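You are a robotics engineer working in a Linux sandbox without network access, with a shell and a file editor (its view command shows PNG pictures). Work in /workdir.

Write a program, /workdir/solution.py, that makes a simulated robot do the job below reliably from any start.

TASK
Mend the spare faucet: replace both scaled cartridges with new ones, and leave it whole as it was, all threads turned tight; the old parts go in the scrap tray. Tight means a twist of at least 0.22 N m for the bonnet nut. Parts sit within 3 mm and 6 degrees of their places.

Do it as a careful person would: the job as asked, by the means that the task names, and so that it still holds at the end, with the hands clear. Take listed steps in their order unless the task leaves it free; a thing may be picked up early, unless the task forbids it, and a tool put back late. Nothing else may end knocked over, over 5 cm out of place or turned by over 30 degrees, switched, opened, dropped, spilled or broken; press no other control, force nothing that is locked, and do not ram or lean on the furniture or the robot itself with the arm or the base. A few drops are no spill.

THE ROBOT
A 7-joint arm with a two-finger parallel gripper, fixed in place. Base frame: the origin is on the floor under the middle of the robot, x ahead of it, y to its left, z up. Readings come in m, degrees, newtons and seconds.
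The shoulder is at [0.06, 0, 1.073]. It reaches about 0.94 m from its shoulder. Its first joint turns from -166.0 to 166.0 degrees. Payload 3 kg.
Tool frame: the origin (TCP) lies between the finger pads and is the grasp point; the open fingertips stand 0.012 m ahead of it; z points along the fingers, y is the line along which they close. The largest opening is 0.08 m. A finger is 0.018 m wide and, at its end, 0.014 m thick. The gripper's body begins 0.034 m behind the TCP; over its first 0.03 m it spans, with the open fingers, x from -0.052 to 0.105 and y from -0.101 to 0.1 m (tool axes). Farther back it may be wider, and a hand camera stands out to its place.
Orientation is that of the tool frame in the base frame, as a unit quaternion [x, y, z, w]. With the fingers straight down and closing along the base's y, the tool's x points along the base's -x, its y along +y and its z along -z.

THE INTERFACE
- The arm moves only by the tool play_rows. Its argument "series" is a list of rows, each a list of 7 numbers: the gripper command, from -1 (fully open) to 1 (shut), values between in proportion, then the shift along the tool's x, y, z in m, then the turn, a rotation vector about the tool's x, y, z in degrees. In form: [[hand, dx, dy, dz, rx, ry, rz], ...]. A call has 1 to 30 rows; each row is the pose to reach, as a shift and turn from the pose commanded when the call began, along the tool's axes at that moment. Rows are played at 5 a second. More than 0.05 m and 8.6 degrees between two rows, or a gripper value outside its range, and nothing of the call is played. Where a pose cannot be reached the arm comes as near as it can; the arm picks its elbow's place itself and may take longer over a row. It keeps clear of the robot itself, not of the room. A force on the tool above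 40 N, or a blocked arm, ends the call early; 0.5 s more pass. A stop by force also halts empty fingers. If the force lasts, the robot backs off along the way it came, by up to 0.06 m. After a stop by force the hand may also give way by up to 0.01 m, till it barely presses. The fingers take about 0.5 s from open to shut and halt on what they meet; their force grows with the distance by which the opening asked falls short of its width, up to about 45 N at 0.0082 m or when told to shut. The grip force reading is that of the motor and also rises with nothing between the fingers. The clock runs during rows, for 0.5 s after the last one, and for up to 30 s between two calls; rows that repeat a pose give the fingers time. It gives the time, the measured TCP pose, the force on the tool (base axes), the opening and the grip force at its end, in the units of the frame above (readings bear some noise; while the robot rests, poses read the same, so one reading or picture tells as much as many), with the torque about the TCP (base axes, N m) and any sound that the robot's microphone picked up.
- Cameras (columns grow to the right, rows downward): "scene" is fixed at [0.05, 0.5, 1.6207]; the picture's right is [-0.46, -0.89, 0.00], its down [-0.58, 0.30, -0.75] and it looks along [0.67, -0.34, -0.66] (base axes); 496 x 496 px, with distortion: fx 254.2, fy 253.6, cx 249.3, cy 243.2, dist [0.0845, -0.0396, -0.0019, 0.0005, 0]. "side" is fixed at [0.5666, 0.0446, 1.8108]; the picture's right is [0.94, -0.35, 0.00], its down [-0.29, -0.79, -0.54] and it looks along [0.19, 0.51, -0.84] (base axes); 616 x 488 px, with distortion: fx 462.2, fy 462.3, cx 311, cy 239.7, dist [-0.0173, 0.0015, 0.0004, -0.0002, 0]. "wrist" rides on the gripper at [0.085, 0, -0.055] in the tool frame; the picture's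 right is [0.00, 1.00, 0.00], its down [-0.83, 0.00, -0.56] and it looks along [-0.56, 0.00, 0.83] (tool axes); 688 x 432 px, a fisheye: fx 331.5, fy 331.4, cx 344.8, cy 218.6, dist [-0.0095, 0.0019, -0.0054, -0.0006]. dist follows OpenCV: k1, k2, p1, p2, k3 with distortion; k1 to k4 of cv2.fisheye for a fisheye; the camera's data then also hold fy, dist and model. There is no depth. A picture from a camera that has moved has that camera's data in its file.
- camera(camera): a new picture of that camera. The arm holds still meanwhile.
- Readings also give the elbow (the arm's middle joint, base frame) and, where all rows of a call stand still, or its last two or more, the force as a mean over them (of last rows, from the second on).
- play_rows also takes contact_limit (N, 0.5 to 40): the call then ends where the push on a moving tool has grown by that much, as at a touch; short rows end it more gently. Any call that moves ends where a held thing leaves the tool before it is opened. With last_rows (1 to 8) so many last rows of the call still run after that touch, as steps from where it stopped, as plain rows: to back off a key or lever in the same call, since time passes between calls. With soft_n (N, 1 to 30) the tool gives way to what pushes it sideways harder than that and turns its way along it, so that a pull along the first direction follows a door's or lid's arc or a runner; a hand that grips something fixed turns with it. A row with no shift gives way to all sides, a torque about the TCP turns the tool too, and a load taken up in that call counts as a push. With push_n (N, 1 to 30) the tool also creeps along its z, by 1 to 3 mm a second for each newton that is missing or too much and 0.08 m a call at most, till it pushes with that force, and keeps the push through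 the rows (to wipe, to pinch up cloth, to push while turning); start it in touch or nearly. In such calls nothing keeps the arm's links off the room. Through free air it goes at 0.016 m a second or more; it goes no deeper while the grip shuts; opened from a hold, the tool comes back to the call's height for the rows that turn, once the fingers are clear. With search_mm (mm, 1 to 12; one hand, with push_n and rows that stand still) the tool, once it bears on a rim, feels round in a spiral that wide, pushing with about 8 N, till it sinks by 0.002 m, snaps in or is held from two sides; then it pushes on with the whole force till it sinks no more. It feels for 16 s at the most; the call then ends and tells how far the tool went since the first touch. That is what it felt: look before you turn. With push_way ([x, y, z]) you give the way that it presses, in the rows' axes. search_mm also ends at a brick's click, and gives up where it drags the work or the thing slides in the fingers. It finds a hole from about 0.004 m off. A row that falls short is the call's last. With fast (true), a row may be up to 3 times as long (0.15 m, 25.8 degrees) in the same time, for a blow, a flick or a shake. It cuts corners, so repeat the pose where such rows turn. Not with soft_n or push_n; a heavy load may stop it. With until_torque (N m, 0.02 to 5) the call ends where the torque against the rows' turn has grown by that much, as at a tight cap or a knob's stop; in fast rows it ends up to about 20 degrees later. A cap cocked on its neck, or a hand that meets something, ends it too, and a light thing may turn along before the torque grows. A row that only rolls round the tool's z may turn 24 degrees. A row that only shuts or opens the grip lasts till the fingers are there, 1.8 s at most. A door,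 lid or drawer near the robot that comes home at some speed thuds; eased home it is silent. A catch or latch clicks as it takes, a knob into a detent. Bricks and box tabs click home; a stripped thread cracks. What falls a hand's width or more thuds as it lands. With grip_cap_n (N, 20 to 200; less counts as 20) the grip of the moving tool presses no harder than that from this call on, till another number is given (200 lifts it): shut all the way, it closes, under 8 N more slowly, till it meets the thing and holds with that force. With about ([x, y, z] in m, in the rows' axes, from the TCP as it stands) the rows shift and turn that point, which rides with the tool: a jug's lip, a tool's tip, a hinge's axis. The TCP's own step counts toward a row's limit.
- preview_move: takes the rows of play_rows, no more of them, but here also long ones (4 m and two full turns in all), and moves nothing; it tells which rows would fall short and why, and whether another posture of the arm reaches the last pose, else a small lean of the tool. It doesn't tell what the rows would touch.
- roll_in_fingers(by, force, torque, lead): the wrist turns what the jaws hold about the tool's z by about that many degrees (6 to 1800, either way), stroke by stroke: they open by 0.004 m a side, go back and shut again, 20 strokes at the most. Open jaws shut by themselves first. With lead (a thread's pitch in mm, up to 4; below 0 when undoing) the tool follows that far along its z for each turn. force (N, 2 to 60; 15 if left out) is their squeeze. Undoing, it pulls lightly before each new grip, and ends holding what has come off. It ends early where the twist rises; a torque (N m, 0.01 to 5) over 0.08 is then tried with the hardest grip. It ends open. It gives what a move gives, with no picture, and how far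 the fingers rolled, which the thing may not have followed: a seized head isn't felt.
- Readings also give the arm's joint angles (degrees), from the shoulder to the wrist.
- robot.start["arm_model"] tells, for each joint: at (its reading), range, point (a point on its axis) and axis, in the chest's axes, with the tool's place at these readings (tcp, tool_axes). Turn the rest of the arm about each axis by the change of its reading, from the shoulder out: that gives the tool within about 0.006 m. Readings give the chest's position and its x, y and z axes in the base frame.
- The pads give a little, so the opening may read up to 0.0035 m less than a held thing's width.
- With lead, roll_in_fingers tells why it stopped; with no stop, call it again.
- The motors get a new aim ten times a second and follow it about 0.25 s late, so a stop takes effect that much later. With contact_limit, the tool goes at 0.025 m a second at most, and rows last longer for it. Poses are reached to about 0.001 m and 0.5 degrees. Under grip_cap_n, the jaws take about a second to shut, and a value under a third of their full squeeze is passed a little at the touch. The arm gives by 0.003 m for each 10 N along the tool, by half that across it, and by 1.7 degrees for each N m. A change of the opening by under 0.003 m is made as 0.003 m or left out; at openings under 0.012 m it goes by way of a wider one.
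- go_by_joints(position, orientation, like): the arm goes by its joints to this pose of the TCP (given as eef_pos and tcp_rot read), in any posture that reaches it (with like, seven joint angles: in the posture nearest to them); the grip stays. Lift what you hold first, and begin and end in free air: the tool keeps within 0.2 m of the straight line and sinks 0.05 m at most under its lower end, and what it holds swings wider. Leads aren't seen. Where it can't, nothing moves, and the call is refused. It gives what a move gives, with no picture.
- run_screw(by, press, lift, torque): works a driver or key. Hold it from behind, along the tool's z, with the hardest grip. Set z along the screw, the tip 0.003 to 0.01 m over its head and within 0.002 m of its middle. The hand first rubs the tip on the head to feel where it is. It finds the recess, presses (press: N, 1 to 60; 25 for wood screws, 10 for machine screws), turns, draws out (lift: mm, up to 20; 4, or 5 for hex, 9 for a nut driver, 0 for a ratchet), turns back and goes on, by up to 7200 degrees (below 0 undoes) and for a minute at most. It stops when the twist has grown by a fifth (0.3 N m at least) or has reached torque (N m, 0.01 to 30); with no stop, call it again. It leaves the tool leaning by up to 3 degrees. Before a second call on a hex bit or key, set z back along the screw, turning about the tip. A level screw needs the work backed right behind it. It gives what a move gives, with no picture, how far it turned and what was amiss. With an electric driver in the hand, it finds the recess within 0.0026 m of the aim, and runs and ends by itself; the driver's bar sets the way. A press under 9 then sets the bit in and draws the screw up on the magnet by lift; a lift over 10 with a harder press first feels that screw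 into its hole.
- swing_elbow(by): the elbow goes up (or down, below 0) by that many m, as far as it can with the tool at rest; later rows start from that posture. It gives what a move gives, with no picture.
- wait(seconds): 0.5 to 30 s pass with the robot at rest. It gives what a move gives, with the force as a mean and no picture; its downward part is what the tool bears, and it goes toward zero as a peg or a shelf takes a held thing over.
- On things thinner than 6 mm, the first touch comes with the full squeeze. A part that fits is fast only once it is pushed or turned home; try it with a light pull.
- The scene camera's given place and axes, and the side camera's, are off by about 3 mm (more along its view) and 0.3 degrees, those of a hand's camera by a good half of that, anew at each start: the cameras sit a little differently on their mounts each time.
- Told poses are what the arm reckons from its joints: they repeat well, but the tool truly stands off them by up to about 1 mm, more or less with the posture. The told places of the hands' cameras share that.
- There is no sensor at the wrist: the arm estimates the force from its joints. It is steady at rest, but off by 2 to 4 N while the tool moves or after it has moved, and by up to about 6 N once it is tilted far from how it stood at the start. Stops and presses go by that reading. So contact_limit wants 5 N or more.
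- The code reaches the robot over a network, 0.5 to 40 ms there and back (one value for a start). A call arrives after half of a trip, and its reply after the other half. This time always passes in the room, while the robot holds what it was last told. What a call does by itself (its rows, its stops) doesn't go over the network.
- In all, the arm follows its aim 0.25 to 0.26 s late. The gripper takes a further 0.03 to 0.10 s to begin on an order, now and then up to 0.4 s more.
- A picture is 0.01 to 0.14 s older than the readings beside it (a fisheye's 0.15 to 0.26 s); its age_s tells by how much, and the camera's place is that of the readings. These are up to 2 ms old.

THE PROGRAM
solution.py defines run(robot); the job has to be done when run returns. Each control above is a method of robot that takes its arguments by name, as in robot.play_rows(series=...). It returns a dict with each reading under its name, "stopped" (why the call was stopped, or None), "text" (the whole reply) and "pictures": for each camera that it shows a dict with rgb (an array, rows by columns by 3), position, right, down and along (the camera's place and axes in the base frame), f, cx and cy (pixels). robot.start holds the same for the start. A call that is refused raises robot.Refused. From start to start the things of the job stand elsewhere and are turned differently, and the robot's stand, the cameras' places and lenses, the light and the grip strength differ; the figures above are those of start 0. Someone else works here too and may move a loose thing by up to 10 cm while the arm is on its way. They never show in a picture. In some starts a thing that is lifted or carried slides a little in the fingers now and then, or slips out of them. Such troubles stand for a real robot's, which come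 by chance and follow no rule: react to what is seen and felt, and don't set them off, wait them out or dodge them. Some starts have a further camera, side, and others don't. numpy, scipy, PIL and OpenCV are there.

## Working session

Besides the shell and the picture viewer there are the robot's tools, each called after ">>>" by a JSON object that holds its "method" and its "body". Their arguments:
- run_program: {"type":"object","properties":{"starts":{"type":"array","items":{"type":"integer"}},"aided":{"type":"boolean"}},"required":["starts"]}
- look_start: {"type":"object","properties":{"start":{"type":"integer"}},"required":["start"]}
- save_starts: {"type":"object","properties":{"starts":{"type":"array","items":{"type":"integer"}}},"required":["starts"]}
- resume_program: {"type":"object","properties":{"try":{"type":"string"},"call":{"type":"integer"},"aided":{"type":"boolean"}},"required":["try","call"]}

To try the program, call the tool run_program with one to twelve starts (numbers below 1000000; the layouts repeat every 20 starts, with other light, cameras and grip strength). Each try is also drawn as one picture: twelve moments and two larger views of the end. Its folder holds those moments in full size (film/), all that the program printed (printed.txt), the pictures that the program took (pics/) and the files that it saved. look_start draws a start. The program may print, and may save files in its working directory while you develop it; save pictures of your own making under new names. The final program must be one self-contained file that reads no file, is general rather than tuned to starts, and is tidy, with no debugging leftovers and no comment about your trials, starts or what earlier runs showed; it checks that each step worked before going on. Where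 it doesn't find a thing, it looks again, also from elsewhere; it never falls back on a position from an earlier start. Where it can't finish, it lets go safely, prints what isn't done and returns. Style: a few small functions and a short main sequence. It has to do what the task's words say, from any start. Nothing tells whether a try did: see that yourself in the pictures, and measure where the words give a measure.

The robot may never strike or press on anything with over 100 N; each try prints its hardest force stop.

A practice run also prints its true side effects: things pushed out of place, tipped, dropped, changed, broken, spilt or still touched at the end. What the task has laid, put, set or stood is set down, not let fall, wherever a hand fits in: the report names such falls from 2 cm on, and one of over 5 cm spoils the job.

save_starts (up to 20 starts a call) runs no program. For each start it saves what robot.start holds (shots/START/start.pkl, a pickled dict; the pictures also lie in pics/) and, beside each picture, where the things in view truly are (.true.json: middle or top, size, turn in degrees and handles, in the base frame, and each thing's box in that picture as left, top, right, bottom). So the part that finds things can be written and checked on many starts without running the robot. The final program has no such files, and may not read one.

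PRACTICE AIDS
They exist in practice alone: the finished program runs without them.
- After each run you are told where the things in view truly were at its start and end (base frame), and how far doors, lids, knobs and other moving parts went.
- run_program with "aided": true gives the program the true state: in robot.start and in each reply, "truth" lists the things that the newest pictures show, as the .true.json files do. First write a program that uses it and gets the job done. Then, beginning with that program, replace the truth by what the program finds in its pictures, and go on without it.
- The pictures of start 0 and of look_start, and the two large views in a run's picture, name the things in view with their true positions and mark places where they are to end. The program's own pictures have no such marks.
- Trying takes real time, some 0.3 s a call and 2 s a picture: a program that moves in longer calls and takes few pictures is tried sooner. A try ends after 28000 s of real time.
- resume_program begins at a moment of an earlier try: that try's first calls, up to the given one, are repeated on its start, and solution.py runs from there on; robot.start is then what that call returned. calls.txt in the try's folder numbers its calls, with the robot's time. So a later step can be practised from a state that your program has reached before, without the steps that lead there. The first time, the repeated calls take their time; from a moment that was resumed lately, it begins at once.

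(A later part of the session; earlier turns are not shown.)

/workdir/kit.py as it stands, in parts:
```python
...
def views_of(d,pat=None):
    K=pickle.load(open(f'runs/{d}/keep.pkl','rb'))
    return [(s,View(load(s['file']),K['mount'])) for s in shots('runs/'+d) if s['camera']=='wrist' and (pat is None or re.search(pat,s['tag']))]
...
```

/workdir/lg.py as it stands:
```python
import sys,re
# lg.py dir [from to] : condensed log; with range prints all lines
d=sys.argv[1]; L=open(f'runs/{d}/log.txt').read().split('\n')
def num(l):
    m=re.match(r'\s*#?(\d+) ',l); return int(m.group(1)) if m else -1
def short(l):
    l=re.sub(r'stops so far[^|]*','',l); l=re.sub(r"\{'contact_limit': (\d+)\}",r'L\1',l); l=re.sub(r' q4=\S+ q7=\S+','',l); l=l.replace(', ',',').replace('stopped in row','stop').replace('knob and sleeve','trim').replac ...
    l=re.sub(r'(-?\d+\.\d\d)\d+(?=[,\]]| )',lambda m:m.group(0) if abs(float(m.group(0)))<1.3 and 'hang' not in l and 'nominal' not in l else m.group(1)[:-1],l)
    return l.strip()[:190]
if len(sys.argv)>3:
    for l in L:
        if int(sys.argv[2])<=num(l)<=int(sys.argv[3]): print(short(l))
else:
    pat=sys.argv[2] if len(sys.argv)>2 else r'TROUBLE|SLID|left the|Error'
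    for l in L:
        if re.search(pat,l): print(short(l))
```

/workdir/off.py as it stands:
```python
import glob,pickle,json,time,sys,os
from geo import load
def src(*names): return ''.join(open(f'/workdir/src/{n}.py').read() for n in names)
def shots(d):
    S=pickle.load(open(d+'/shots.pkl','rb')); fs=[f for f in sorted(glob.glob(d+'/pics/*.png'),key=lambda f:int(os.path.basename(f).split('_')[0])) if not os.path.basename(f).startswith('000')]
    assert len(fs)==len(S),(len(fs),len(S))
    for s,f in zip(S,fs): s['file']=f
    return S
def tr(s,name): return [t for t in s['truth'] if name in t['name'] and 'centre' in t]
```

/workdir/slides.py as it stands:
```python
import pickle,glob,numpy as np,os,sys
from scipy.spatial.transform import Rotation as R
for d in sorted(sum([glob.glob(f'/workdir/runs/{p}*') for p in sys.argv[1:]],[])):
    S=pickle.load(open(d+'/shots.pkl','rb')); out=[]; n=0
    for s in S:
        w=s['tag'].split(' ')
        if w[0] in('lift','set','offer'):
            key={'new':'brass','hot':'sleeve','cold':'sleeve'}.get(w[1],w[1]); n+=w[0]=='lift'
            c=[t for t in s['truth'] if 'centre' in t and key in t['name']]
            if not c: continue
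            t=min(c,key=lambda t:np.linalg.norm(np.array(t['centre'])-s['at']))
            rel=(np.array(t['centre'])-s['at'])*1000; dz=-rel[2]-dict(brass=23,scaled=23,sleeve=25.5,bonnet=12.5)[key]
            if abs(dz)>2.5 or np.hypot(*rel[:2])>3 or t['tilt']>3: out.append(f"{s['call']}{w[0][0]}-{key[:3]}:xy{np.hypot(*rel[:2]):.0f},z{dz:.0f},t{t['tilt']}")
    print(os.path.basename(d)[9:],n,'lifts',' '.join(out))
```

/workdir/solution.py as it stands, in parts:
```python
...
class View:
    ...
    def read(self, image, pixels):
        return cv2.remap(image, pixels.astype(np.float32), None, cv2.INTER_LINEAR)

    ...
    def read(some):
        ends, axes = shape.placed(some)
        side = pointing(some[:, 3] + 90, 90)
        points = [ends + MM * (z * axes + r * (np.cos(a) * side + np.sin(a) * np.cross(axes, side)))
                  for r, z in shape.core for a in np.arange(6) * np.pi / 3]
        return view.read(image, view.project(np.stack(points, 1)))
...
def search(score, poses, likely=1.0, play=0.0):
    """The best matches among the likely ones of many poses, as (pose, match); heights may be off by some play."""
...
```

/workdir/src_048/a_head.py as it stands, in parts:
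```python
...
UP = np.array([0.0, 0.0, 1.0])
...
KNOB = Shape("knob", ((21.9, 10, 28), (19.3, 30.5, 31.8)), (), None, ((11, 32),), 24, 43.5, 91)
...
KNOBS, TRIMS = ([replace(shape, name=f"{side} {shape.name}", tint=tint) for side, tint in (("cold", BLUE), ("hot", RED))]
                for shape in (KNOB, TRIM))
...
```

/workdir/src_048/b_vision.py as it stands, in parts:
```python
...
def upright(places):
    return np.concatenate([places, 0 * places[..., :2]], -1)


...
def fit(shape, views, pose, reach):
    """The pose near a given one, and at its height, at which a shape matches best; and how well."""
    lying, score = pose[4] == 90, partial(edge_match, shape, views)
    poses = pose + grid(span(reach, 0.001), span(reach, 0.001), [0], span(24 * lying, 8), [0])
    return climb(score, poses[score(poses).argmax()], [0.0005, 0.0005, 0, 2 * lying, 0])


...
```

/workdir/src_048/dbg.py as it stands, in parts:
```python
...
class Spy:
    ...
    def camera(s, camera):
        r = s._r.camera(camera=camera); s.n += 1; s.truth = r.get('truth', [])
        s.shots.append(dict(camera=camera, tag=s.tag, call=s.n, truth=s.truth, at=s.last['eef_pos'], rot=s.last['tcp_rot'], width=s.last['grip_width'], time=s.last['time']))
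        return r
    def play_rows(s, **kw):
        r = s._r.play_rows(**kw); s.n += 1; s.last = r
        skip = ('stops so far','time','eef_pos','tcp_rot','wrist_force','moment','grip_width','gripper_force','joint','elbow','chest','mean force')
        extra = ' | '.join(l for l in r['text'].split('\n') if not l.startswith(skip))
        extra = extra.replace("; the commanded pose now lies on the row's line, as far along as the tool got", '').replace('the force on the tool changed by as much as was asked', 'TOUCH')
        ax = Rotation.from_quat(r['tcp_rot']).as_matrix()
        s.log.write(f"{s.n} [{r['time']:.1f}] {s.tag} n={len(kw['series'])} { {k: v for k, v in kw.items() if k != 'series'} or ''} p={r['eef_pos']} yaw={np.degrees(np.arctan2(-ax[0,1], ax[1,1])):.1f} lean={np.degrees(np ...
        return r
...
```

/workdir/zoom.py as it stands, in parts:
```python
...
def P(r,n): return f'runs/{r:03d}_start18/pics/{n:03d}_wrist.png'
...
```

```bash
cd /workdir && sed -n '38,70p' runs/004_start18/solution.py | cut -c1-200; head -30 runs/004_start18/printed.txt | cut -c1-180; echo ------; sed -n '42,80p' runs/005_start18/solution.py | cut -c1-200; head -30 runs/005_start18/printed.txt | cut -c1-180
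```

```text
    for t in r.get('truth', []):
        if any(n in t['name'] for n in names): print('   ', {k: v for k, v in t.items() if k != 'box'})

def run(robot):
    a = Arm(robot)
    print(robot.start['truth'])
    a.go([0.28, 0.6, 1.2], down(0,-20)); a.log('a');
    a.go([0.36, 0.76, 1.13], down(0,-35)); a.log('a'); a.snap()
    a.go([0.40, 0.74, 1.13], down(-10,-35)); a.log('a'); a.snap()
    a.go([0.30, 0.6, 1.15], down(0,-20)); a.log('a');
    a.go([0.45, 0.267, 1.10], down(0,0)); a.log('a'); 
    a.go([0.503, 0.267, 1.03], down(0,0)); a.log('a'); 
    a.go([0.503, 0.267, 0.972], down(0,0), contact_limit=10); a.log('a'); a.snap()
    a.grip(0.0); a.log('grip'); print(a.r['text'])
    for i in range(12):
        a.take(robot.play_rows(series=[[1,0,0,-0.002,0,0,0]])); a.log('up')
    print(a.r['text'])
    a.go([0.503, 0.267, 1.05]); a.log('up'); a.snap(); tr(robot.camera(camera='scene'), 'knob','sleeve','nut','cartridge')
    a.go([0.43, 0.215, 1.05]); a.snap(); a.snap('side')
[{'name': 'spare faucet', 'centre': [0.475, 0.342, 0.919], 'size': [0.25, 0.169, 0.118], 'yaw': -91.0, 'tilt': 0, 'foot_top_z': [0.86, 0.978]}, {'name': 'brass cartridge', 'centre'
[1.8] a: p=[0.2798, 0.5999, 1.2003] yaw=-0.3 F=[0.5, -1.2, 0.7] M=[0.29, -0.05, 0.08] w=0.0799 gf=0.1 j=[62.2, 11.1, 15.0, 88.0, -23.1, 77.9, 81.3] stopped=None
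[3.8] a: p=[0.3559, 0.7528, 1.1329] yaw=0.3 F=[-2.0, -0.4, 2.9] M=[0.1, -0.1, 0.09] w=0.0799 gf=0.1 j=[76.1, 56.1, 0.5, 29.7, -33.5, 85.4, 76.4] stopped=None
[4.6] a: p=[0.3589, 0.7511, 1.1335] yaw=-0.4 F=[-0.2, -1.2, 2.3] M=[0.17, -0.02, -0.01] w=0.0799 gf=0.0 j=[76.2, 57.3, -0.4, 27.5, -32.7, 86.4, 76.0] stopped=None
[7.2] a: p=[0.2992, 0.6, 1.1497] yaw=-0.2 F=[0.9, 0.2, 1.0] M=[-0.03, -0.02, 0.07] w=0.0799 gf=0.1 j=[67.4, 11.9, 6.7, 94.1, -22.2, 70.1, 80.8] stopped=None
[10.5] a: p=[0.4509, 0.2678, 1.0983] yaw=0.2 F=[0.6, -0.4, -0.1] M=[0.08, 0.03, 0.02] w=0.0799 gf=0.0 j=[51.0, -14.6, -15.6, 130.1, -4.0, 63.6, 37.4] stopped=None
[11.6] a: p=[0.5032, 0.2663, 1.0291] yaw=-0.2 F=[-0.4, -0.4, 0.4] M=[0.08, -0.06, -0.03] w=0.0799 gf=0.0 j=[49.1, -2.5, -18.0, 127.8, -0.7, 54.8, 31.7] stopped=None
[14.4] a: p=[0.5031, 0.2669, 0.9723] yaw=0.2 F=[1.2, -1.0, 0.5] M=[0.15, 0.1, 0.14] w=0.0799 gf=0.0 j=[48.5, 2.4, -17.4, 131.5, 0.3, 46.2, 30.7] stopped=None
[16.1] grip: p=[0.5031, 0.2668, 0.9724] yaw=0.2 F=[1.1, -1.0, 0.4] M=[0.2, 0.08, 0.14] w=0.0439 gf=39.1 j=[48.5, 2.4, -17.4, 131.6, 0.3, 46.2, 30.6] stopped=None
time: 16.1
eef_pos: [0.5031, 0.2668, 0.9724]
tcp_rot: [-0.002, 1.0, -0.003, 0.003]
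wrist_force: [1.1, -1.0, 0.4]
mean force: [1.2, -1.06, 0.44]
moment: [0.2, 0.08, 0.14]
grip_width: 0.0439
gripper_force: 39.1
joint angles: [48.5, 2.4, -17.4, 131.6, 0.3, 46.2, 30.6]
elbow: [0.139, 0.0521, 1.3849]
joints allow a turn about the tool's z of: [80.0, -240.0]
chest position: [-0.0001, 0.0001, 1.073]
chest axes: [[1.0, 0.0, 0.0], [0.0, 1.0, 0.0], [0.0, 0.0, 1.0]]
[16.8] up: p=[0.5031, 0.2668, 0.9724] yaw=0.2 F=[1.9, -0.4, -4.7] M=[0.2, 0.09, 0.16] w=0.0439 gf=38.7 j=[48.5, 2.3, -17.4, 131.6, 0.3, 46.2, 30.6] stopped=None
[17.6] up: p=[0.5033, 0.2667, 0.9762] yaw=0.2 F=[0.3, 0.3, -0.4] M=[0.03, 0.02, 0.08] w=0.0439 gf=38.9 j=[48.5, 2.0, -17.4, 131.3, 0.1, 46.8, 30.8] stopped=None
[18.3] up: p=[0.503, 0.2664, 0.978] yaw=0.2 F=[-0.3, 0.1, -0.6] M=[0.04, -0.03, 0.01] w=0.0439 gf=38.9 j=[48.5, 1.8, -17.4, 131.2, 0.0, 47.1, 30.9] stopped=None
[19.0] up: p=[0.5031, 0.2664, 0.9799] yaw=0.2 F=[0.0, -0.3, -0.3] M=[-0.07, -0.03, -0.02] w=0.0439 gf=39.4 j=[48.5, 1.6, -17.4, 131.1, 0.0, 47.3, 30.9] stopped=None
[19.7] up: p=[0.5032, 0.2666, 0.9821] yaw=0.2 F=[-0.4, -0.5, -0.2] M=[0.03, -0.06, -0.1] w=0.0439 gf=38.5 j=[48.4, 1.4, -17.3, 131.0, -0.1, 47.6, 31.0] stopped=None
[20.5] up: p=[0.5034, 0.2664, 0.9843] yaw=0.2 F=[0.1, -0.3, 0.0] M=[-0.01, 0.04, -0.09] w=0.0439 gf=39.2 j=[48.4, 1.2, -17.3, 130.9, -0.2, 47.9, 31.0] stopped=None
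[21.2] up: p=[0.5032, 0.2665, 0.9861] yaw=0.2 F=[0.1, -0.5, 0.1] M=[0.09, -0.03, -0.08] w=0.0439 gf=39.3 j=[48.4, 1.0, -17.3, 130.8, -0.3, 48.2, 31.1] stopped=None
[21.9] up: p=[0.5027, 0.2667, 0.9885] yaw=0.2 F=[0.8, -1.3, -0.4] M=[0.14, -0.08, -0.03] w=0.0439 gf=38.4 j=[48.4, 0.7, -17.3, 130.8, -0.4, 48.5, 31.2] stopped=None
------
            d = s.cR.inv().apply(np.array(p) - s.cp); rv = (s.cR.inv() * R).as_rotvec(degrees=True)
            n = int(max(1, np.ceil(np.linalg.norm(d) / step), np.ceil(np.linalg.norm(rv) / 8)))
            rows = [[s.hand, *(d * i / n), *(rv * i / n)] for i in range(1, min(n, 30) + 1)]
            rows = (rows + [rows[-1]] * hold)[:30]
            s.rows(rows, **kw)
            if n <= 30 or s.r['stopped']: return s.r
    def dz(s, d, **kw):
        return s.go(s.cp + [0, 0, d], **kw)
    def grip(s, width, **kw):
        return s.rows([[float(np.clip(1 - width / 0.04, -1, 1)), 0, 0, 0, 0, 0, 0]], **kw)
    def snap(s, cam='wrist', show=False):
        r = s.robot.camera(camera=cam)
        if show: tr(r, 'knob', 'sleeve', 'nut', 'cartridge', 'faucet')
        return r['pictures'][cam]

def run(robot):
    a = Arm(robot)
    a.go([0.60, 0.24, 1.05], down(0)); a.log('a')
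    a.go([0.60, 0.24, 0.895], down(0)); a.log('a')
    a.go([0.60, 0.24, 0.875], contact_limit=6); a.log('touch')
    a.grip(0.06); a.log('open'); a.snap(show=True)
    a.go([0.60, 0.24, 1.02]); a.snap()
    a.go([0.503, 0.267, 1.02], down(0)); a.snap()
    a.go([0.503, 0.267, 1.02], down(90)); a.snap()
    a.go([0.503, 0.267, 0.943], hand=-0.7, contact_limit=8); a.log('at sleeve'); a.snap()
    a.grip(0); a.log('grip')
    for i in range(6):
        a.dz(0.002); a.log('up')
    a.dz(0.07, contact_limit=15); a.log('up'); a.snap(show=True)
    a.go([0.60, 0.33, 1.03]); a.log('a')
    a.go([0.60, 0.33, 0.91]); a.log('a')
    a.go([0.60, 0.33, 0.885], contact_limit=6); a.log('touch')
    a.grip(0.065); a.log('open'); a.snap(show=True)
    a.go([0.60, 0.33, 1.02]); a.snap()
    a.go([0.503, 0.267, 1.02]); a.snap(show=True)
    a.go([0.503, 0.267, 0.97]); a.snap(show=True)
[29.3] a: p=[0.5997, 0.2399, 1.0502] e=[-0.3, -0.1, 0.2] [-0.0, 0.2, 0.1] yaw=-0.1 F=[-0.2, -0.9, -0.6] M=[0.12, -0.06, -0.1] w=0.0439 gf=39.6 
[30.7] a: p=[0.5995, 0.24, 0.8981] e=[-0.5, 0.0, 3.1] [-0.2, 1.1, 0.0] yaw=-0.0 F=[-1.1, -1.4, 7.9] M=[0.1, 0.65, 0.08] w=0.0439 gf=39.3 
[31.6] touch: p=[0.5986, 0.2399, 0.8981] e=[0.0, 0.0, 0.0] [0.0, 0.0, 0.0] yaw=0.1 F=[-0.8, -0.6, 4.8] M=[0.03, 0.34, 0.03] w=0.0439 gf=38.5 stopped in row 1: the force on the tool
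[33.0] open: p=[0.5986, 0.2399, 0.8983] e=[0.0, 0.0, 0.2] [-0.0, 0.2, 0.0] yaw=0.1 F=[0.3, 0.2, 1.4] M=[-0.04, -0.04, -0.06] w=0.0601 gf=0.0 
    spare faucet [0.475, 0.342, 0.919] [0.25, 0.169, 0.118] -91.0 0 [0.86, 0.978]
    brass cartridge [0.44, 0.527, 0.894] [0.018, 0.018, 0.068] 126.0 0 [0.86, 0.928]
    trim sleeve [0.506, 0.417, 0.928] [0.048, 0.048, 0.044] -91.0 0 [0.906, 0.95]
    brass cartridge [0.623, 0.443, 0.894] [0.018, 0.018, 0.068] -165.0 0 [0.86, 0.928]
    trim sleeve [0.503, 0.266, 0.928] [0.048, 0.048, 0.044] -91.0 0 [0.906, 0.95]
    hot knob [0.506, 0.417, 0.968] [0.044, 0.044, 0.034] -91.0 0 [0.951, 0.985]
    bonnet nut [0.503, 0.267, 0.931] [0.036, 0.036, 0.027] -91.0 0 [0.918, 0.945]
    cold knob [0.598, 0.24, 0.877] [0.044, 0.044, 0.034] -91.0 0 [0.86, 0.894]
    scaled cartridge [0.503, 0.267, 0.94] [0.018, 0.018, 0.068] -91.0 0 [0.906, 0.974]
[42.9] at sleeve: p=[0.5027, 0.2684, 0.9398] e=[-0.3, 1.4, -3.2] [1.1, 0.3, 0.3] yaw=89.7 F=[0.3, -0.6, 3.6] M=[0.06, 0.03, 0.03] w=0.068 gf=0.0 
[44.5] grip: p=[0.5027, 0.268, 0.9398] e=[-0.3, 1.0, -3.2] [1.2, 0.2, 0.3] yaw=89.7 F=[0.2, -0.5, 4.0] M=[0.09, 0.08, 0.08] w=0.0475 gf=38.8 
[45.3] up: p=[0.5026, 0.2677, 0.9402] e=[-0.4, 0.7, -4.8] [1.2, 0.2, 0.3] yaw=89.7 F=[0.5, -0.5, 0.3] M=[0.03, 0.1, 0.08] w=0.0475 gf=38.4 
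[46.0] up: p=[0.5028, 0.268, 0.9433] e=[-0.2, 1.0, -3.7] [1.3, 0.2, 0.3] yaw=89.7 F=[0.9, -0.1, 0.0] M=[0.0, 0.07, -0.1] w=0.0475 gf=38.7 
[46.7] up: p=[0.5026, 0.268, 0.9452] e=[-0.4, 1.0, -3.8] [1.3, 0.2, 0.3] yaw=89.7 F=[1.1, -0.4, -0.7] M=[0.11, 0.01, -0.1] w=0.0475 gf=38.9 
[47.4] up: p=[0.5027, 0.2679, 0.947] e=[-0.3, 0.9, -4.0] [1.3, 0.2, 0.3] yaw=89.7 F=[1.0, -0.3, -0.7] M=[0.04, 0.11, -0.05] w=0.0475 gf=39.6 
[48.2] up: p=[0.5026, 0.268, 0.9491] e=[-0.4, 1.0, -3.9] [1.3, 0.2, 0.3] yaw=89.7 F=[0.8, -0.1, -0.2] M=[0.0, 0.03, -0.22] w=0.0475 gf=39.1 
[48.9] up: p=[0.5028, 0.268, 0.9511] e=[-0.2, 1.0, -3.9] [1.3, 0.2, 0.3] yaw=89.7 F=[0.7, -0.2, -0.4] M=[-0.06, -0.04, -0.07] w=0.0475 gf=39.8 
[52.2] up: p=[0.5015, 0.2683, 1.0211] e=[-1.5, 1.3, -3.9] [1.3, 0.2, 0.2] yaw=89.8 F=[-0.1, -0.5, 1.1] M=[0.16, -0.04, -0.09] w=0.0465 gf=39.1 
    spare faucet [0.475, 0.342, 0.919] [0.25, 0.169, 0.118] -91.0 0 [0.86, 0.978]
    brass cartridge [0.44, 0.527, 0.894] [0.018, 0.018, 0.068] 126.0 0 [0.86, 0.928]
    trim sleeve [0.506, 0.417, 0.928] [0.048, 0.048, 0.044] -91.0 0 [0.906, 0.95]
    brass cartridge [0.623, 0.443, 0.894] [0.018, 0.018, 0.068] -165.0 0 [0.86, 0.928]
    trim sleeve [0.502, 0.266, 0.989] [0.048, 0.048, 0.044] -93.0 0 [0.967, 1.011]
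    hot knob [0.506, 0.417, 0.968] [0.044, 0.044, 0.034] -91.0 0 [0.951, 0.985]
    bonnet nut [0.503, 0.267, 0.931] [0.036, 0.036, 0.027] -91.0 0 [0.918, 0.945]
    cold knob [0.598, 0.24, 0.877] [0.044, 0.044, 0.034] -91.0 0 [0.86, 0.894]
```

```bash
cd /workdir && python3 - <<'E'
import glob,re
for f in sorted(glob.glob('runs/0*_*/log.txt')):
    n=int(f[5:8]); 
    src=open(f[:-7]+'solution.py').read()
    if 'Dropper' in src or n<21: continue
    L=open(f).read().split('\n'); ev=[]; lifts=0; prev=''
    for i,l in enumerate(L):
        m=re.match(r'(\d+) \[([\d.]+)\] (\w+)',l)
        if m:
            if m.group(3)=='lift' and prev!='lift': lifts+=1
            prev=m.group(3)
        h=re.search(r'#(\d+) \[(\d+)\] hang (.*?) \[(.*?)\] ([\d.-]+)',l)
        if h:
            v=[float(x) for x in h.group(4).split(',')]
            if len(v)==3 and float(h.group(5))>0.3 and (v[1]>2.2 or abs(v[2])>5): ev.append(f"L{lifts}:{h.group(3)[:6]}@{h.group(2)} {v[1]:.1f}mm {v[2]:.0f}d")
        if 'left the tool' in l and m: ev.append(f"L{lifts}:OUT {l.split('] ')[1][:12]}@{m.group(2)}")
    if lifts>=6 or ev: print(f[5:-8],lifts,'; '.join(ev)[:260])
E
python3 slides.py 02[6-9] 03[0-7] 2>&1 | awk 'NF>3' | cut -c1-250 | head -30
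```

```text
026_start18 13 
031_start102 12 
031_start112 9 
034_start200 9 
034_start201 12 
034_start203 10 
034_start204 12 
034_start205 5 L5:OUT offer bonnet@350.4
034_start206 12 
034_start207 10 
034_start208 10 
034_start210 12 
034_start212 9 
036_start205 11 L11:OUT offer bonnet@699.2
036_start208 12 
038_start400 15 
038_start402 13 
038_start409 12 
038_start411 13 
038_start412 12 
038_start413 14 
038_start414 13 
038_start415 12 
038_start416 12 
038_start417 12 
038_start418 9 L7:OUT lift bonnet @651.3
038_start419 12 
039_start421 12 
039_start423 13 
039_start424 12 
039_start425 13 L9:scaled@636 5.3mm -1d
039_start426 12 
039_start427 12 
039_start428 12 
039_start430 15 L5:OUT lift bonnet @330.7
039_start438 12 
039_start440 14 
039_start442 12 
039_start449 12 L3:scaled@234 2.6mm -1d
048_start500 14 
048_start501 12 
048_start502 12 
048_start503 12 
048_start504 12 
048_start505 12 
048_start506 17 L3:scaled@207 2.4mm -1d; L6:hot kn@390 13.0mm 0d; L10:hot kn@769 1.9mm 25d
048_start507 12 L7:cold k@423 -1.8mm 6d
048_start508 9 
048_start509 12 
18 13 lifts 466s-bra:xy2,z1,t9
0 5 lifts 142s-bra:xy1,z0,t4
11 1 lifts 42s-sle:xy1,z0,t5
12 5 lifts 124o-bra:xy2,z0,t6 130o-bra:xy2,z-0,t6 187o-bon:xy1,z0,t4 194o-bon:xy2,z-0,t5
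2 4 lifts 126l-bra:xy5,z0,t2 128o-bra:xy5,z1,t2
102 12 lifts 322o-bra:xy3,z0,t3
112 9 lifts 305l-sca:xy2,z1,t6
200 9 lifts 186o-bon:xy2,z-1,t4
201 12 lifts 165o-bon:xy1,z3,t0 394o-bon:xy1,z-0,t4 400o-bon:xy1,z-0,t4
207 10 lifts 96s-bon:xy1,z3,t0
209 4 lifts 141l-bra:xy4,z-7,t1 143o-bra:xy5,z-6,t0
210 12 lifts 48s-sle:xy3,z-0,t0
Traceback (most recent call last):
  File "/workdir/slides.py", line 4, in <module>
FileNotFoundError: [Errno 2] No such file or directory: '/workdir/runs/037_start300/shots.pkl'
```

```bash
cd /workdir && python3 lg.py 048_start508 339 374 | cut -c1-150 | grep -v nominal; grep -h -E '^[0-9]+ .* (lift|offer|set) sleeve' runs/0*/log.txt | grep -o ' w=0.04[0-9]*' | sort | uniq -c | tr '\n' ' '; echo; grep -h -E '^[0-9]+ .* (lift|offer|set) (hot|cold) knob and' runs/0*/log.txt | grep -o ' w=0.04[0-9]*' | sort | uniq -c | tr '\n' ' '; cat states.py | head -20
```

```text
#339 [593] found hot trim
#339 [593] found sleeve [0.4598,0.6317,0.8598,0.0,0.0,1.0014] [0.4598,0.6315,0.8602,0.0,0.0,0.9858] [0.459,0.631,0.8617,0.0,180.0,0.7258] [0.4588,0.62
#339 [593] found hot knob [0.4283,0.6522,0.859,328.5,90.0,0.3539] [0.5215,0.2737,0.8827,27.75,90.0,0.3036] [0.5483,0.2842,0.88,207.0,90.0,0.2985] [0.5
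#339 [593] grip sleeve [0.4598,0.6317,0.8958,137.6,20.0] 3 part [0.4598,0.6317,0.8598,0.0,0.0]
340 [623.6] grasp sleeve n=1  p=[0.4895,0.4773,1.0787] yaw=117.7 lean=-0.1 F=[0.0,-0.8,1.4] Mz=0.04 w=0.0609 gf=0.1
341 [627.2] grasp sleeve n=15  p=[0.4597,0.6315,0.9315] yaw=137.9 lean=20.2 F=[0.0,-0.5,1.6] Mz=0.14 w=0.0609 gf=0.1
#342 [627] see sleeve [0.4587,0.6319,0.8598,0.0,0.0] moved [-1.125,0.25] match 0.8151
343 [628.4] grasp sleeve n=2 L12 p=[0.4584,0.632,0.9233] yaw=137.6 lean=20.0 F=[-0.2,0.3,1.7] Mz=0.1 w=0.0609 gf=0.0
344 [630.6] grasp sleeve n=5 L8 p=[0.4584,0.6317,0.8958] yaw=137.6 lean=20.0 F=[-0.6,-0.1,2.3] Mz=0.08 w=0.0609 gf=0.0
345 [632.0] grasp sleeve n=1  p=[0.4589,0.6316,0.8959] yaw=137.6 lean=20.0 F=[-0.4,-0.6,1.8] Mz=0.08 w=0.0475 gf=34.4
346 [633.2] lift sleeve n=2 L35 p=[0.459,0.6311,0.9076] yaw=137.5 lean=20.0 F=[0.1,-0.2,1.0] Mz=0.09 w=0.0475 gf=34.5
347 [634.4] lift sleeve n=3  p=[0.4592,0.6318,0.9284] yaw=137.5 lean=20.1 F=[-0.3,0.0,-0.6] Mz=0.03 w=0.0475 gf=33.9
#348 [634] spot sleeve [0.63,0.4675,0.8598,167.5,19.9] room 3 t0
#348 [634] hazard 0.2391
349 [643.1] set sleeve n=22  p=[0.5879,0.5087,1.0332] yaw=160.1 lean=19.6 F=[-0.5,0.4,0.9] Mz=0.01 w=0.0475 gf=33.6
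350 [647.1] set sleeve n=17  p=[0.631,0.467,0.929] yaw=167.6 lean=20.1 F=[-0.3,-1.4,0.5] Mz=0.14 w=0.0475 gf=33.7
352 [648.3] set sleeve n=2 L12 p=[0.63,0.4677,0.9169] yaw=167.7 lean=20.1 F=[-1.2,-1.0,0.3] Mz=0.11 w=0.0475 gf=34.2
353 [650.6] set sleeve n=6 L5 p=[0.6307,0.4671,0.8955] yaw=167.1 lean=20.1 F=[0.0,-1.4,2.5] Mz=0.06 w=0.0475 gf=34.0 stop 5: TOUCH
#353 [651] gap [0.3246,-0.3169,-0.4]
354 [651.3] set sleeve n=1  p=[0.6306,0.4671,0.8954] yaw=167.3 lean=20.1 F=[0.0,-1.3,1.6] Mz=0.05 w=0.0605 gf=0.2
355 [652.6] set sleeve n=4  p=[0.6303,0.4672,0.9324] yaw=167.3 lean=20.1 F=[-0.4,-1.3,1.4] Mz=0.0 w=0.0605 gf=0.1
#355 [653] grip sleeve [0.63,0.4675,0.8958,167.2,0.0] 4 part [0.63,0.4675,0.8598,167.2,0.0]
356 [653.5] grasp sleeve n=1  p=[0.6304,0.4672,0.9322] yaw=167.3 lean=20.1 F=[-0.3,-1.4,1.4] Mz=0.0 w=0.0605 gf=0.1
357 [654.9] grasp sleeve n=4  p=[0.63,0.4674,0.9315] yaw=167.3 lean=-0.3 F=[0.2,-1.3,1.2] Mz=0.05 w=0.0605 gf=0.0
#358 [655] see sleeve [0.6306,0.4666,0.8598,167.2,0.0] moved [0.625,-0.9375] match 0.6265
359 [656.0] grasp sleeve n=2 L12 p=[0.6311,0.4668,0.9233] yaw=167.1 lean=0.1 F=[0.2,-0.3,0.8] Mz=0.03 w=0.0605 gf=0.0
360 [656.9] grasp sleeve n=2 L12 p=[0.6304,0.467,0.9237] yaw=167.1 lean=0.1 F=[0.5,-0.6,0.7] Mz=0.03 w=0.0605 gf=0.0
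361 [659.2] grasp sleeve n=5 L8 p=[0.6306,0.466,0.896] yaw=167.7 lean=-0.2 F=[0.2,-1.1,1.0] Mz=0.1 w=0.0605 gf=0.1
362 [660.6] grasp sleeve n=1  p=[0.6306,0.466,0.8959] yaw=167.6 lean=-0.2 F=[0.0,-1.0,0.6] Mz=0.09 w=0.0468 gf=33.9
363 [661.8] lift sleeve n=2 L35 p=[0.6305,0.4661,0.9079] yaw=167.6 lean=-0.3 F=[1.5,-0.5,0.0] Mz=0.01 w=0.0468 gf=34.3
364 [663.0] lift sleeve n=3  p=[0.6306,0.4658,0.9276] yaw=167.7 lean=-0.3 F=[0.4,-0.7,-0.2] Mz=-0.03 w=0.0468 gf=34.5
#365 [663] hang sleeve [-0.0,-2.3,0.6] 0.8484
#365 [663] hazard 0.1311
366 [666.6] offer sleeve n=13  p=[0.5487,0.5695,1.0391] yaw=82.7 lean=-0.3 F=[1.0,-1.4,0.0] Mz=-0.01 w=0.047 gf=33.8
#367 [667] hang sleeve [0.0,-2.1,0.25] 0.6373
#367 [667] see bonnet nut [0.5486,0.5695,0.9178,39.4,0.0] moved [-0.5,0.125] match 0.6009
368 [667.9] offer sleeve n=2 L12 p=[0.5489,0.5696,1.0273] yaw=82.3 lean=-0.5 F=[1.2,-0.2,0.0] Mz=-0.02 w=0.047 gf=34.5
369 [672.8] offer sleeve n=7 L8 p=[0.5483,0.5691,0.9417] yaw=82.8 lean=0.2 F=[0.4,-0.9,1.6] Mz=0.03 w=0.047 gf=33.8 stop 7: TOUCH
#369 [673] gap [-0.2453,-0.3211,-0.2]
370 [673.5] push n=1  p=[0.5507,0.5683,0.9422] yaw=82.6 lean=-0.0 F=[5.4,0.0,0.9] Mz=-0.01 w=0.0592 gf=0.0
371 [675.2] push n=6  p=[0.5485,0.5691,1.0014] yaw=82.7 lean=0.0 F=[0.6,-0.8,1.0] Mz=-0.05 w=0.0601 gf=0.1
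#371 [675] grip hot knob [0.4251,0.6562,0.8817,-51.5,25.0] 5 part [0.4283,0.6522,0.8598,328.5,90.0]
372 [677.4] grasp hot knob n=1  p=[0.5486,0.5691,1.0011] yaw=82.7 lean=0.0 F=[0.6,-0.6,1.0] Mz=-0.04 w=0.0651 gf=0.1
373 [682.6] grasp hot knob n=22  p=[0.4257,0.6556,1.0074] yaw=-51.6 lean=25.0 F=[1.1,-1.9,0.2] Mz=-0.2 w=0.0651 gf=0.1
374 [684.9] grasp hot knob n=9  p=[0.4247,0.6568,0.9313] yaw=-51.4 lean=25.2 F=[-0.1,-0.4,0.1] Mz=-0.06 w=0.0651 gf=0.1
      2  w=0.0468       3  w=0.047       6  w=0.0475       6  w=0.0479 
      7  w=0.0425       6  w=0.0432      49  w=0.0456       7  w=0.0457      77  w=0.0458     116  w=0.0459      85  w=0.046     121  w=0.0461     145  w=0.0462      80  w=0.0463      72  w=0.0464      57  w=0.0465     143  w=0.0466     130  w=0.0467     245  w=0.0468     148  w=0.0469     115  w=0.047      52  w=0.0471      38  w=0.0472       8  w=0.0473      19  w=0.0474 # record the bench at each carry of each part, from the dry run
import mock
from mock import *
import copy
def job(s):
    cv2.setNumThreads(1); LOG.clear(); b=bench(f'v/bench{s}.pkl'); b.shows_tray=lambda *a:True; out=[]
    class F(MFit):
        def release(s,foot,tilt=0):
            p=s.hold.part; out.append(dict(name=p.shape.name,start=p.foot.copy(),end=foot.copy(),valve=b.valves.index(s.valve),others=[(q.shape.name,q.foot.copy(),q.yaw) for q in b.parts],hand=s.arm.pose.copy()))
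            MFit.release(s,foot,tilt)
    f=F(MArm(np.r_[b.valves[0].foot[:2],1.02,170,0]),b)
    for v in b.valves[::-1]: f.valve=v; mend(f,v)
    return out
with Pool(2) as P: R=P.map(job,range(20),1)
pickle.dump(R,open('v/states.pkl','wb'))
```

```bash
cd /workdir && cat > t57.py <<'E'
from kit import *
from multiprocessing import Pool
def job(d):
    cv2.setNumThreads(1); out=[]; ims=[]
    for s,v in views_of(d,r'(lift|set|offer) (hot|cold) knob and'):
        ax=Rotation.from_quat(s['rot']).as_matrix(); foot=np.array(s['at'])+ax[:,2]*0.0025
        foot=np.array(s['at'])-ax[:,2]*0.015-0.0175*UP
        pose,m=fit(KNOB,[v],upright(foot),0.008)
        off=(pose[:3]-foot)@ax*1000; k=KNOBS['hot' in s['tag']]
        out.append(f"{s['tag'][0]}({off[0]:.1f},{off[1]:.1f}){m:.2f}")
    return d+' '+' '.join(out[:12])
with Pool(2) as P:
    for l in P.map(job,[os.path.basename(d) for p in sys.argv[1:] for d in sorted(glob.glob(f'runs/{p}*'))],1): print(l)
E
python3 t57.py 048 042; nproc
```

```text
048_start500 l(1.2,0.4)0.36 s(0.7,0.2)0.47 l(0.4,0.3)0.47 o(0.8,0.4)0.40 l(1.8,0.2)0.44 s(1.8,0.1)0.44 l(0.4,0.1)0.37 o(1.0,0.0)0.41
048_start501 l(0.3,-0.5)0.27 s(0.0,-0.7)0.30 l(0.2,-0.3)0.34 o(-0.3,-0.4)0.27 l(1.6,0.0)0.33 s(1.5,0.3)0.31 l(-0.6,0.0)0.27 o(-0.2,0.3)0.34
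048_start502 l(1.6,0.4)0.39 s(1.0,0.6)0.44 l(0.2,0.6)0.38 o(0.2,0.6)0.36 l(1.4,0.5)0.37 s(1.5,0.2)0.37 l(-0.0,-0.0)0.35 o(0.3,0.1)0.44
048_start503 l(0.4,0.4)0.38 s(0.0,0.4)0.34 l(1.0,0.6)0.38 o(1.5,0.3)0.41 l(1.1,0.6)0.39 s(1.2,0.1)0.38 l(2.5,0.4)0.37 o(2.4,0.9)0.38
048_start504 l(0.4,-1.1)0.40 s(1.0,-0.9)0.40 l(0.3,0.1)0.42 o(0.2,-0.5)0.40 l(1.0,-0.2)0.38 s(1.0,-0.3)0.40 l(-0.4,-0.1)0.41 o(-0.5,-0.4)0.40
048_start505 l(0.8,-0.1)0.36 s(0.4,0.0)0.36 l(-0.2,-0.1)0.30 o(0.2,0.3)0.34 l(0.8,-0.2)0.37 s(0.8,0.3)0.37 l(-0.1,-0.0)0.35 o(0.6,-0.2)0.38
048_start506 l(1.1,0.3)0.41 s(1.1,0.1)0.44 s(-8.1,0.6)0.08 s(3.6,7.1)0.13 s(4.4,-0.3)0.10 s(6.8,-7.3)0.13 s(4.4,6.8)0.07 s(5.3,5.9)0.10 s(-5.0,4.1)0.11 s(-1.4,-1.2)0.10 s(1.7,2.3)0.11 s(-3.7,4.4)0.15
048_start507 l(0.5,-0.5)0.36 s(0.7,-0.7)0.44 l(0.1,-0.3)0.39 o(0.2,0.1)0.38 l(-7.0,1.0)0.31 s(1.6,0.5)0.45 l(1.3,0.3)0.43 o(1.2,0.2)0.46
048_start508 l(2.4,0.8)0.39 s(1.9,0.9)0.44 l(1.2,2.1)0.37 o(2.1,2.5)0.37 o(-7.7,3.6)0.26 o(0.1,5.6)0.33 o(1.3,7.4)0.40 s(-2.4,8.0)0.34 s(10.1,3.2)0.06 s(-2.4,8.9)0.07 s(-1.1,8.4)0.13 s(4.0,2.0)0.15
048_start509 l(1.7,1.3)0.32 s(0.8,1.1)0.33 l(0.1,0.8)0.28 o(0.3,1.1)0.28 l(1.1,-0.3)0.39 s(1.5,-0.4)0.35 l(0.4,-0.7)0.30 o(0.3,-0.9)0.31
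042_start1 l(0.7,1.3)0.38 s(-8.7,1.1)0.29 l(-0.7,0.6)0.34 o(-1.0,0.9)0.33
042_start10 l(-0.6,1.2)0.35 s(-0.3,1.1)0.33
042_start11 l(0.3,-0.0)0.40 s(0.0,-0.5)0.42 l(0.2,-0.4)0.41 o(-0.0,-0.2)0.34
042_start12 l(1.0,0.4)0.36 s(1.5,0.5)0.37 l(1.9,0.1)0.36 o(1.4,0.2)0.37
042_start15 l(0.7,0.4)0.38 s(0.4,0.6)0.40
042_start2 l(0.8,-0.9)0.44 s(0.6,-1.3)0.41 l(0.3,-0.8)0.37 s(-0.1,-0.7)0.39
042_start5 l(-0.2,0.4)0.33 s(-0.2,0.4)0.36
042_start6 l(1.1,0.1)0.37 s(0.7,0.2)0.41 l(0.9,0.6)0.41 o(0.9,0.2)0.37
2
```

```bash
cd /workdir && for d in 034_start205 036_start205 038_start418 039_start430; do echo == $d; grep -B3 'left the tool' runs/$d/log.txt | grep -v '   #' | cut -c1-330 | sed 's/q4=[^ ]* q7=[^ ]*//' | head -4; done; python3 - <<'E'
import glob,re
import numpy as np
H={}
for f in sorted(glob.glob('/workdir/runs/0*_*/log.txt')):
    n=int(f[14:17])
    if n not in (38,39,48): continue
    for l in open(f):
        h=re.search(r'hang (.*?) \[(.*?)\] ([\d.-]+)',l)
        if h and float(h.group(3))>0.3:
            v=[float(x) for x in h.group(2).split(',')]
            H.setdefault(h.group(1).replace('hot ','').replace('cold ',''),[]).append((round(v[1],1),round(v[2]),f[14:-8]))
for k,v in H.items():
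    z=np.array([x[0] for x in v]); print(k,len(v),np.percentile(z,[5,50,95]),[x for x in v if x[0]>2.0 or abs(x[1])>4][:12])
E
```

```text
== 034_start205
170 [350.4] offer bonnet nut n=22  p=[0.4778, 0.4943, 1.0017] yaw=154.5 lean=0.1 F=[0.5, 0.6, 0.0] Mz=-0.22 w=0.0 gf=25.2  stopped in row 15: the held thing left the tool; the commanded pose is now the measured one
== 036_start205
347 [696.3] lift bonnet nut n=3  p=[0.6215, 0.3166, 0.9179] yaw=169.9 lean=0.1 F=[0.5, 1.1, -0.9] Mz=-0.29 w=0.035 gf=35.3  
349 [699.2] offer bonnet nut n=12  p=[0.525, 0.323, 1.0238] yaw=143.3 lean=0.1 F=[0.5, 0.7, -0.6] Mz=-0.09 w=0.0 gf=24.6  stopped in row 8: the held thing left the tool; the commanded pose is now the measured one
== 038_start418
297 [648.2] grasp bonnet nut n=5 {'contact_limit': 8} p=[0.6141, 0.3325, 0.8854] yaw=-160.5 lean=0.1 F=[1.0, -0.7, -1.0] Mz=0.21 w=0.048 gf=0.1  
298 [649.1] grasp bonnet nut n=1  p=[0.6141, 0.3325, 0.8853] yaw=-160.5 lean=0.1 F=[1.1, -0.7, -1.1] Mz=0.2 w=0.0344 gf=36.2  
299 [650.3] lift bonnet nut n=2 {'contact_limit': 35} p=[0.6138, 0.3324, 0.8975] yaw=-160.5 lean=0.1 F=[1.0, -1.0, -1.9] Mz=0.1 w=0.0344 gf=36.4  
300 [651.3] lift bonnet nut n=3  p=[0.6137, 0.3323, 0.9168] yaw=-160.5 lean=0.2 F=[0.3, -1.0, -0.4] Mz=0.11 w=0.0 gf=24.4  stopped in row 3: the held thing left the tool; the commanded pose is now the measured one
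== 039_start430
159 [327.3] grasp bonnet nut n=5 {'contact_limit': 8} p=[0.7036, 0.4526, 0.8856] yaw=150.0 lean=0.0 F=[0.2, 2.4, -0.3] Mz=0.02 w=0.0486 gf=0.1  
160 [328.2] grasp bonnet nut n=1  p=[0.7036, 0.453, 0.8854] yaw=149.7 lean=0.1 F=[-1.0, 4.4, -1.3] Mz=0.09 w=0.0353 gf=27.7  
161 [329.4] lift bonnet nut n=2 {'contact_limit': 35} p=[0.7034, 0.4529, 0.8977] yaw=149.7 lean=-0.1 F=[-2.3, 2.2, -1.3] Mz=0.04 w=0.0353 gf=28.3  
162 [330.7] lift bonnet nut n=3  p=[0.7035, 0.4525, 0.9174] yaw=149.7 lean=0.0 F=[-0.7, 2.3, -1.1] Mz=-0.11 w=0.0 gf=21.5  stopped in row 3: the held thing left the tool; the commanded pose is now the measured one
knob and sleeve 255 [-0.5  0.3  1.6] [(0.6, 7, '038_start411'), (0.8, 19, '038_start411'), (-0.4, 9, '038_start418'), (0.7, 7, '038_start419'), (2.1, -1, '039_start425'), (13.0, 0, '048_start506'), (-1.8, 6, '048_start507')]
bonnet nut 277 [-1.2 -0.2  0.7] []
scaled cartridge 206 [-0.5    0.25   1.075] [(5.3, -1, '039_start425'), (2.6, -1, '039_start449'), (2.1, 0, '039_start449'), (2.4, -1, '048_start506')]
new cartridge 143 [-0.8   0.1   0.89] []
sleeve 4 [-2.285 -1.75  -1.13 ] []
knob 3 [-0.08  0.1   1.72] [(1.9, 25, '048_start506')]
```

```bash
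cd /workdir && cat > solution.py <<'E'
def run(robot):
    def p(tag, r): print(tag, r['time'], r['eef_pos'], r['wrist_force'], r['grip_width'], r['gripper_force'], str(r['stopped'])[:70])
    p('deeper', robot.play_rows(series=[[-0.51, 0, 0, 0.003, 0, 0, 0], [-0.51, 0, 0, 0.006, 0, 0, 0], [-0.51, 0, 0, 0.009, 0, 0, 0]], contact_limit=5))
    p('grip', robot.play_rows(series=[[1, 0, 0, 0, 0, 0, 0]]))
    p('up', robot.play_rows(series=[[1, 0, 0, -0.012, 0, 0, 0]] * 2, contact_limit=35))
    p('up', robot.play_rows(series=[[1, 0, 0, -d, 0, 0, 0] for d in (0.01, 0.02, 0.02)]))
    r = robot.camera(camera='wrist')
    print([(t['name'], t['centre'], t['tilt']) for t in r['truth'] if 'knob' in t['name'] or 'sleeve' in t['name']])
E
```

```text
(no output)
```

>>> {"method": "resume_program", "body": {"try": "048_start506", "call": 205, "aided": true}}

```text
start 506: the program ran to its end; ended at 386 s after 5 calls; force stops 1, the hardest at 40 N; side effects: fc knob hot is still touched; picture: runs/049_start506/film.png
truly, at the start (base frame, m): spare faucet middle [0.535, 0.47, 0.919], turned -80.0 degrees; brass cartridge middle [0.667, 0.36, 0.894], turned 94.0 degrees; trim sleeve middle [0.551, 0.549, 0.928], turned -80.0 degrees; brass cartridge middle [0.607, 0.659, 0.9], turned -95.0 degrees; trim sleeve middle [0.576, 0.401, 0.928], turned -80.0 degrees; hot knob middle [0.551, 0.549, 0.968], turned -80.0 degrees; cold knob middle [0.576, 0.401, 0.968], turned -80.0 degrees; scrap tray top [0.555, 0.244, 0.864], turned -93.0 degrees
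truly, at the end (base frame, m): spare faucet middle [0.534, 0.47, 0.919], turned -80.0 degrees; brass cartridge middle [0.667, 0.36, 0.894], turned 94.0 degrees; trim sleeve middle [0.471, 0.677, 0.882], turned -99.0 degrees; brass cartridge middle [0.551, 0.55, 0.94], turned -53.0 degrees; trim sleeve middle [0.576, 0.401, 0.928], turned -80.0 degrees; bonnet nut middle [0.551, 0.549, 0.931], turned -40.0 degrees; hot knob middle [0.471, 0.677, 0.94], turned -99.0 degrees; cold knob middle [0.576, 0.401, 0.968], turned -80.0 degrees; scrap tray top [0.555, 0.244, 0.864], turned -93.0 degrees; cartridge holder middle [0.579, 0.662, 0.871], turned -95.0 degrees; saturday morning lid middle [0.722, 0.701, 0.884], turned to -0.0 degrees (shut 0.0, open 110.0); friday morning lid middle [0.722, 0.727, 0.884], turned to -0.0 degrees (shut 0.0, open 110.0); thursday morning lid middle [0.722, 0.754, 0.884], turned to -0.0 degrees (shut 0.0, open 110.0); wednesday morning lid middle [0.722, 0.78, 0.884], turned to -0.0 degrees (shut 0.0, open 110.0); morning pill organizer middle [0.725, 0.78, 0.871], turned -90.0 degrees; tuesday morning lid middle [0.722, 0.807, 0.884], turned to -0.0 degrees (shut 0.0, open 110.0)
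truly, parts that move: tablet press lever turns from 0 (shut) to 95 (open) degrees: 95 at the start, 95 to 95 on the way, 95 at the end; saturday morning lid turns from 0 (shut) to 110 (open) degrees: -0 at the start, -0 to -0 on the way, -0 at the end; top right bench drawer slides from 0 (shut) to 359 (open) mm: 0 at the start, 0 to 0 on the way, 0 at the end; friday morning lid turns from 0 (shut) to 110 (open) degrees: -0 at the start, -0 to -0 on the way, -0 at the end; thursday morning lid turns from 0 (shut) to 110 (open) degrees: -0 at the start, -0 to -0 on the way, -0 at the end; wednesday morning lid turns from 0 (shut) to 110 (open) degrees: -0 at the start, -0 to -0 on the way, -0 at the end; tuesday morning lid turns from 0 (shut) to 110 (open) degrees: -0 at the start, -0 to -0 on the way, -0 at the end; mirror dimmer turns from 0 (shut) to 120 (open) degrees: 0 at the start, 0 to 0 on the way, 0 at the end
deeper 382.3 [0.4724, 0.6778, 0.9038] [-0.3, -0.1, -0.9] 0.0605 0.0 stopped in row 3: the force on the tool changed by as much as was aske
grip 383.1 [0.4725, 0.6782, 0.9049] [0.2, 0.8, -0.5] 0.0566 0.9 stopped in row 1: the force on the tool passed its limit at 40 N (the 
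up 385.1 [0.4724, 0.6779, 0.9162] [0.1, 1.0, -0.8] 0.043 27.9 None
up 386.2 [0.4722, 0.6778, 0.9359] [-0.4, -0.9, -0.6] 0.043 27.6 None
[('trim sleeve', [0.471, 0.677, 0.882], 0), ('trim sleeve', [0.576, 0.401, 0.928], 0), ('hot knob', [0.471, 0.677, 0.94], 0), ('cold knob', [0.576, 0.401, 0.968], 0)]
```

```bash
cd /workdir && cat > solution.py <<'E'
def run(robot):
    def p(tag, r): print(tag, r['time'], r['eef_pos'], r['wrist_force'], r['grip_width'], r['gripper_force'], str(r['stopped'])[:70])
    p('deeper', robot.play_rows(series=[[-0.21, 0, 0, 0.004, 0, 0, 0], [-0.21, 0, 0, 0.007, 0, 0, 0]], contact_limit=5))
    p('grip', robot.play_rows(series=[[1, 0, 0, 0, 0, 0, 0]]))
    p('up', robot.play_rows(series=[[1, 0, 0, -0.012, 0, 0, 0]] * 2, contact_limit=35))
    p('up', robot.play_rows(series=[[1, 0, 0, -d, 0, 0, 0] for d in (0.01, 0.02, 0.02)]))
    p('up', robot.play_rows(series=[[1, 0, 0, -0.01 * d, 0, 0, 0] for d in range(1, 9)]))
    r = robot.camera(camera='wrist')
    print([(t['name'], t['centre'], t['tilt']) for t in r['truth'] if 'nut' in t['name']])
E
```

```text
(no output)
```

>>> {"method": "resume_program", "body": {"try": "039_start430", "call": 159, "aided": true}}

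```text
start 430: the program ran to its end; ended at 334 s after 6 calls; force stops 0; side effects: none; picture: runs/050_start430/film.png
truly, at the start (base frame, m): spare faucet middle [0.563, 0.466, 0.919], turned -93.0 degrees; brass cartridge middle [0.705, 0.362, 0.894], turned -147.0 degrees; trim sleeve middle [0.597, 0.539, 0.928], turned -93.0 degrees; brass cartridge middle [0.683, 0.527, 0.894], turned -95.0 degrees; trim sleeve middle [0.589, 0.389, 0.928], turned -93.0 degrees; hot knob middle [0.598, 0.539, 0.968], turned -93.0 degrees; cold knob middle [0.589, 0.389, 0.968], turned -93.0 degrees; scrap tray top [0.651, 0.235, 0.864], turned -97.0 degrees; scrap tray middle [0.651, 0.235, 0.872], turned -97.0 degrees
truly, at the end (base frame, m): spare faucet middle [0.564, 0.466, 0.919], turned -94.0 degrees; brass cartridge middle [0.705, 0.362, 0.894], turned -147.0 degrees; trim sleeve middle [0.518, 0.635, 0.882], turned -63.0 degrees; brass cartridge middle [0.599, 0.54, 0.94], turned -97.0 degrees; trim sleeve middle [0.589, 0.389, 0.928], turned -93.0 degrees; bonnet nut middle [0.716, 0.469, 0.873], turned 28.0 degrees; hot knob middle [0.522, 0.634, 0.921], turned -64.0 degrees; cold knob middle [0.589, 0.389, 0.968], turned -94.0 degrees; scaled cartridge middle [0.652, 0.235, 0.898], turned -76.0 degrees; scrap tray top [0.651, 0.235, 0.864], turned -97.0 degrees; glass blending bowl middle [0.812, 0.372, 0.885], turned -90.0 degrees; vitamin tablet middle [0.776, 0.574, 0.867], turned -90.0 degrees; tablet press middle [0.85, 0.48, 0.886], turned -90.0 degrees; calcium tablet middle [0.804, 0.574, 0.867], turned -90.0 degrees; vitamin tablet middle [0.776, 0.602, 0.867], turned -90.0 degrees; tablet dish middle [0.79, 0.6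, 0.868], turned -90.0 degrees
truly, parts that move: saturday morning lid turns from 0 (shut) to 110 (open) degrees: -0 at the start, -0 to -0 on the way, -0 at the end; friday morning lid turns from 0 (shut) to 110 (open) degrees: -0 at the start, -0 to -0 on the way, -0 at the end; tablet press lever turns from 0 (shut) to 95 (open) degrees: 95 at the start, 95 to 95 on the way, 95 at the end; top right bench drawer slides from 0 (shut) to 359 (open) mm: 0 at the start, 0 to 0 on the way, 0 at the end; thursday morning lid turns from 0 (shut) to 110 (open) degrees: -0 at the start, -0 to -0 on the way, -0 at the end; wednesday morning lid turns from 0 (shut) to 110 (open) degrees: -0 at the start, -0 to -0 on the way, -0 at the end; tuesday morning lid turns from 0 (shut) to 110 (open) degrees: -0 at the start, -0 to -0 on the way, -0 at the end; mirror dimmer turns from 0 (shut) to 120 (open) degrees: 0 at the start, 0 to 0 on the way, 0 at the end
deeper 328.2 [0.7035, 0.4527, 0.8786] [-0.3, 3.2, -1.2] 0.0486 0.0 None
grip 329.6 [0.7035, 0.4526, 0.8786] [-0.4, 3.5, -1.0] 0.036 27.7 None
up 330.8 [0.7034, 0.4526, 0.8904] [-1.0, 1.3, -2.7] 0.036 28.4 None
up 332.1 [0.7035, 0.4524, 0.9108] [-0.8, 1.1, -1.2] 0.0 22.0 stopped in row 3: the held thing left the tool; the commanded pose is 
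up 334.2 [0.7032, 0.4523, 0.9903] [-2.4, 1.7, -2.6] 0.0 21.8 None
[('bonnet nut', [0.716, 0.469, 0.873], 0)]
```

```bash
cd /workdir && cat > solution.py <<'E'
import numpy as np
def run(robot):
    def go(rows, **k): return robot.play_rows(series=[[float(v) for v in r] for r in rows], **k)
    def p(tag, r): print(tag, r['eef_pos'], r['wrist_force'], r['grip_width'], str(r['stopped'])[:40])
    g = lambda w: 1 - w / 0.04
    for w in (0.050, 0.054, 0.058, 0.062):
        p(f'open {w}', go([[g(w), 0, 0, 0, 0, 0, 0]]))
    p('roll', go([[g(0.062), 0, 0, 0, 0, 0, a] for a in (10, -10, 0, 0)]))
    r = robot.camera(camera='wrist')
    print([(t['name'], t['centre'], t['tilt'], t['yaw']) for t in r['truth'] if 'faucet' in t['name'] or 'sleeve' in t['name']])
    p('shut', go([[1, 0, 0, 0, 0, 0, 0]], grip_cap_n=20))
    p('open', go([[g(0.06), 0, 0, 0, 0, 0, 0]]))
    p('down', go([[g(0.06), 0, 0, 0.001 * i, 0, 0, 0] for i in range(1, 8)], contact_limit=15))
    p('rest', go([[g(0.06), 0, 0, 0, 0, 0, 0]]))
    p('up', go([[g(0.06), 0, 0, -0.01 * i, 0, 0, 0] for i in range(1, 4)]))
    r = robot.camera(camera='wrist')
    print([(t['name'], t['centre'], t['tilt'], t['yaw']) for t in r['truth'] if 'faucet' in t['name'] or 'sleeve' in t['name']])
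E
```

```text
(no output)
```

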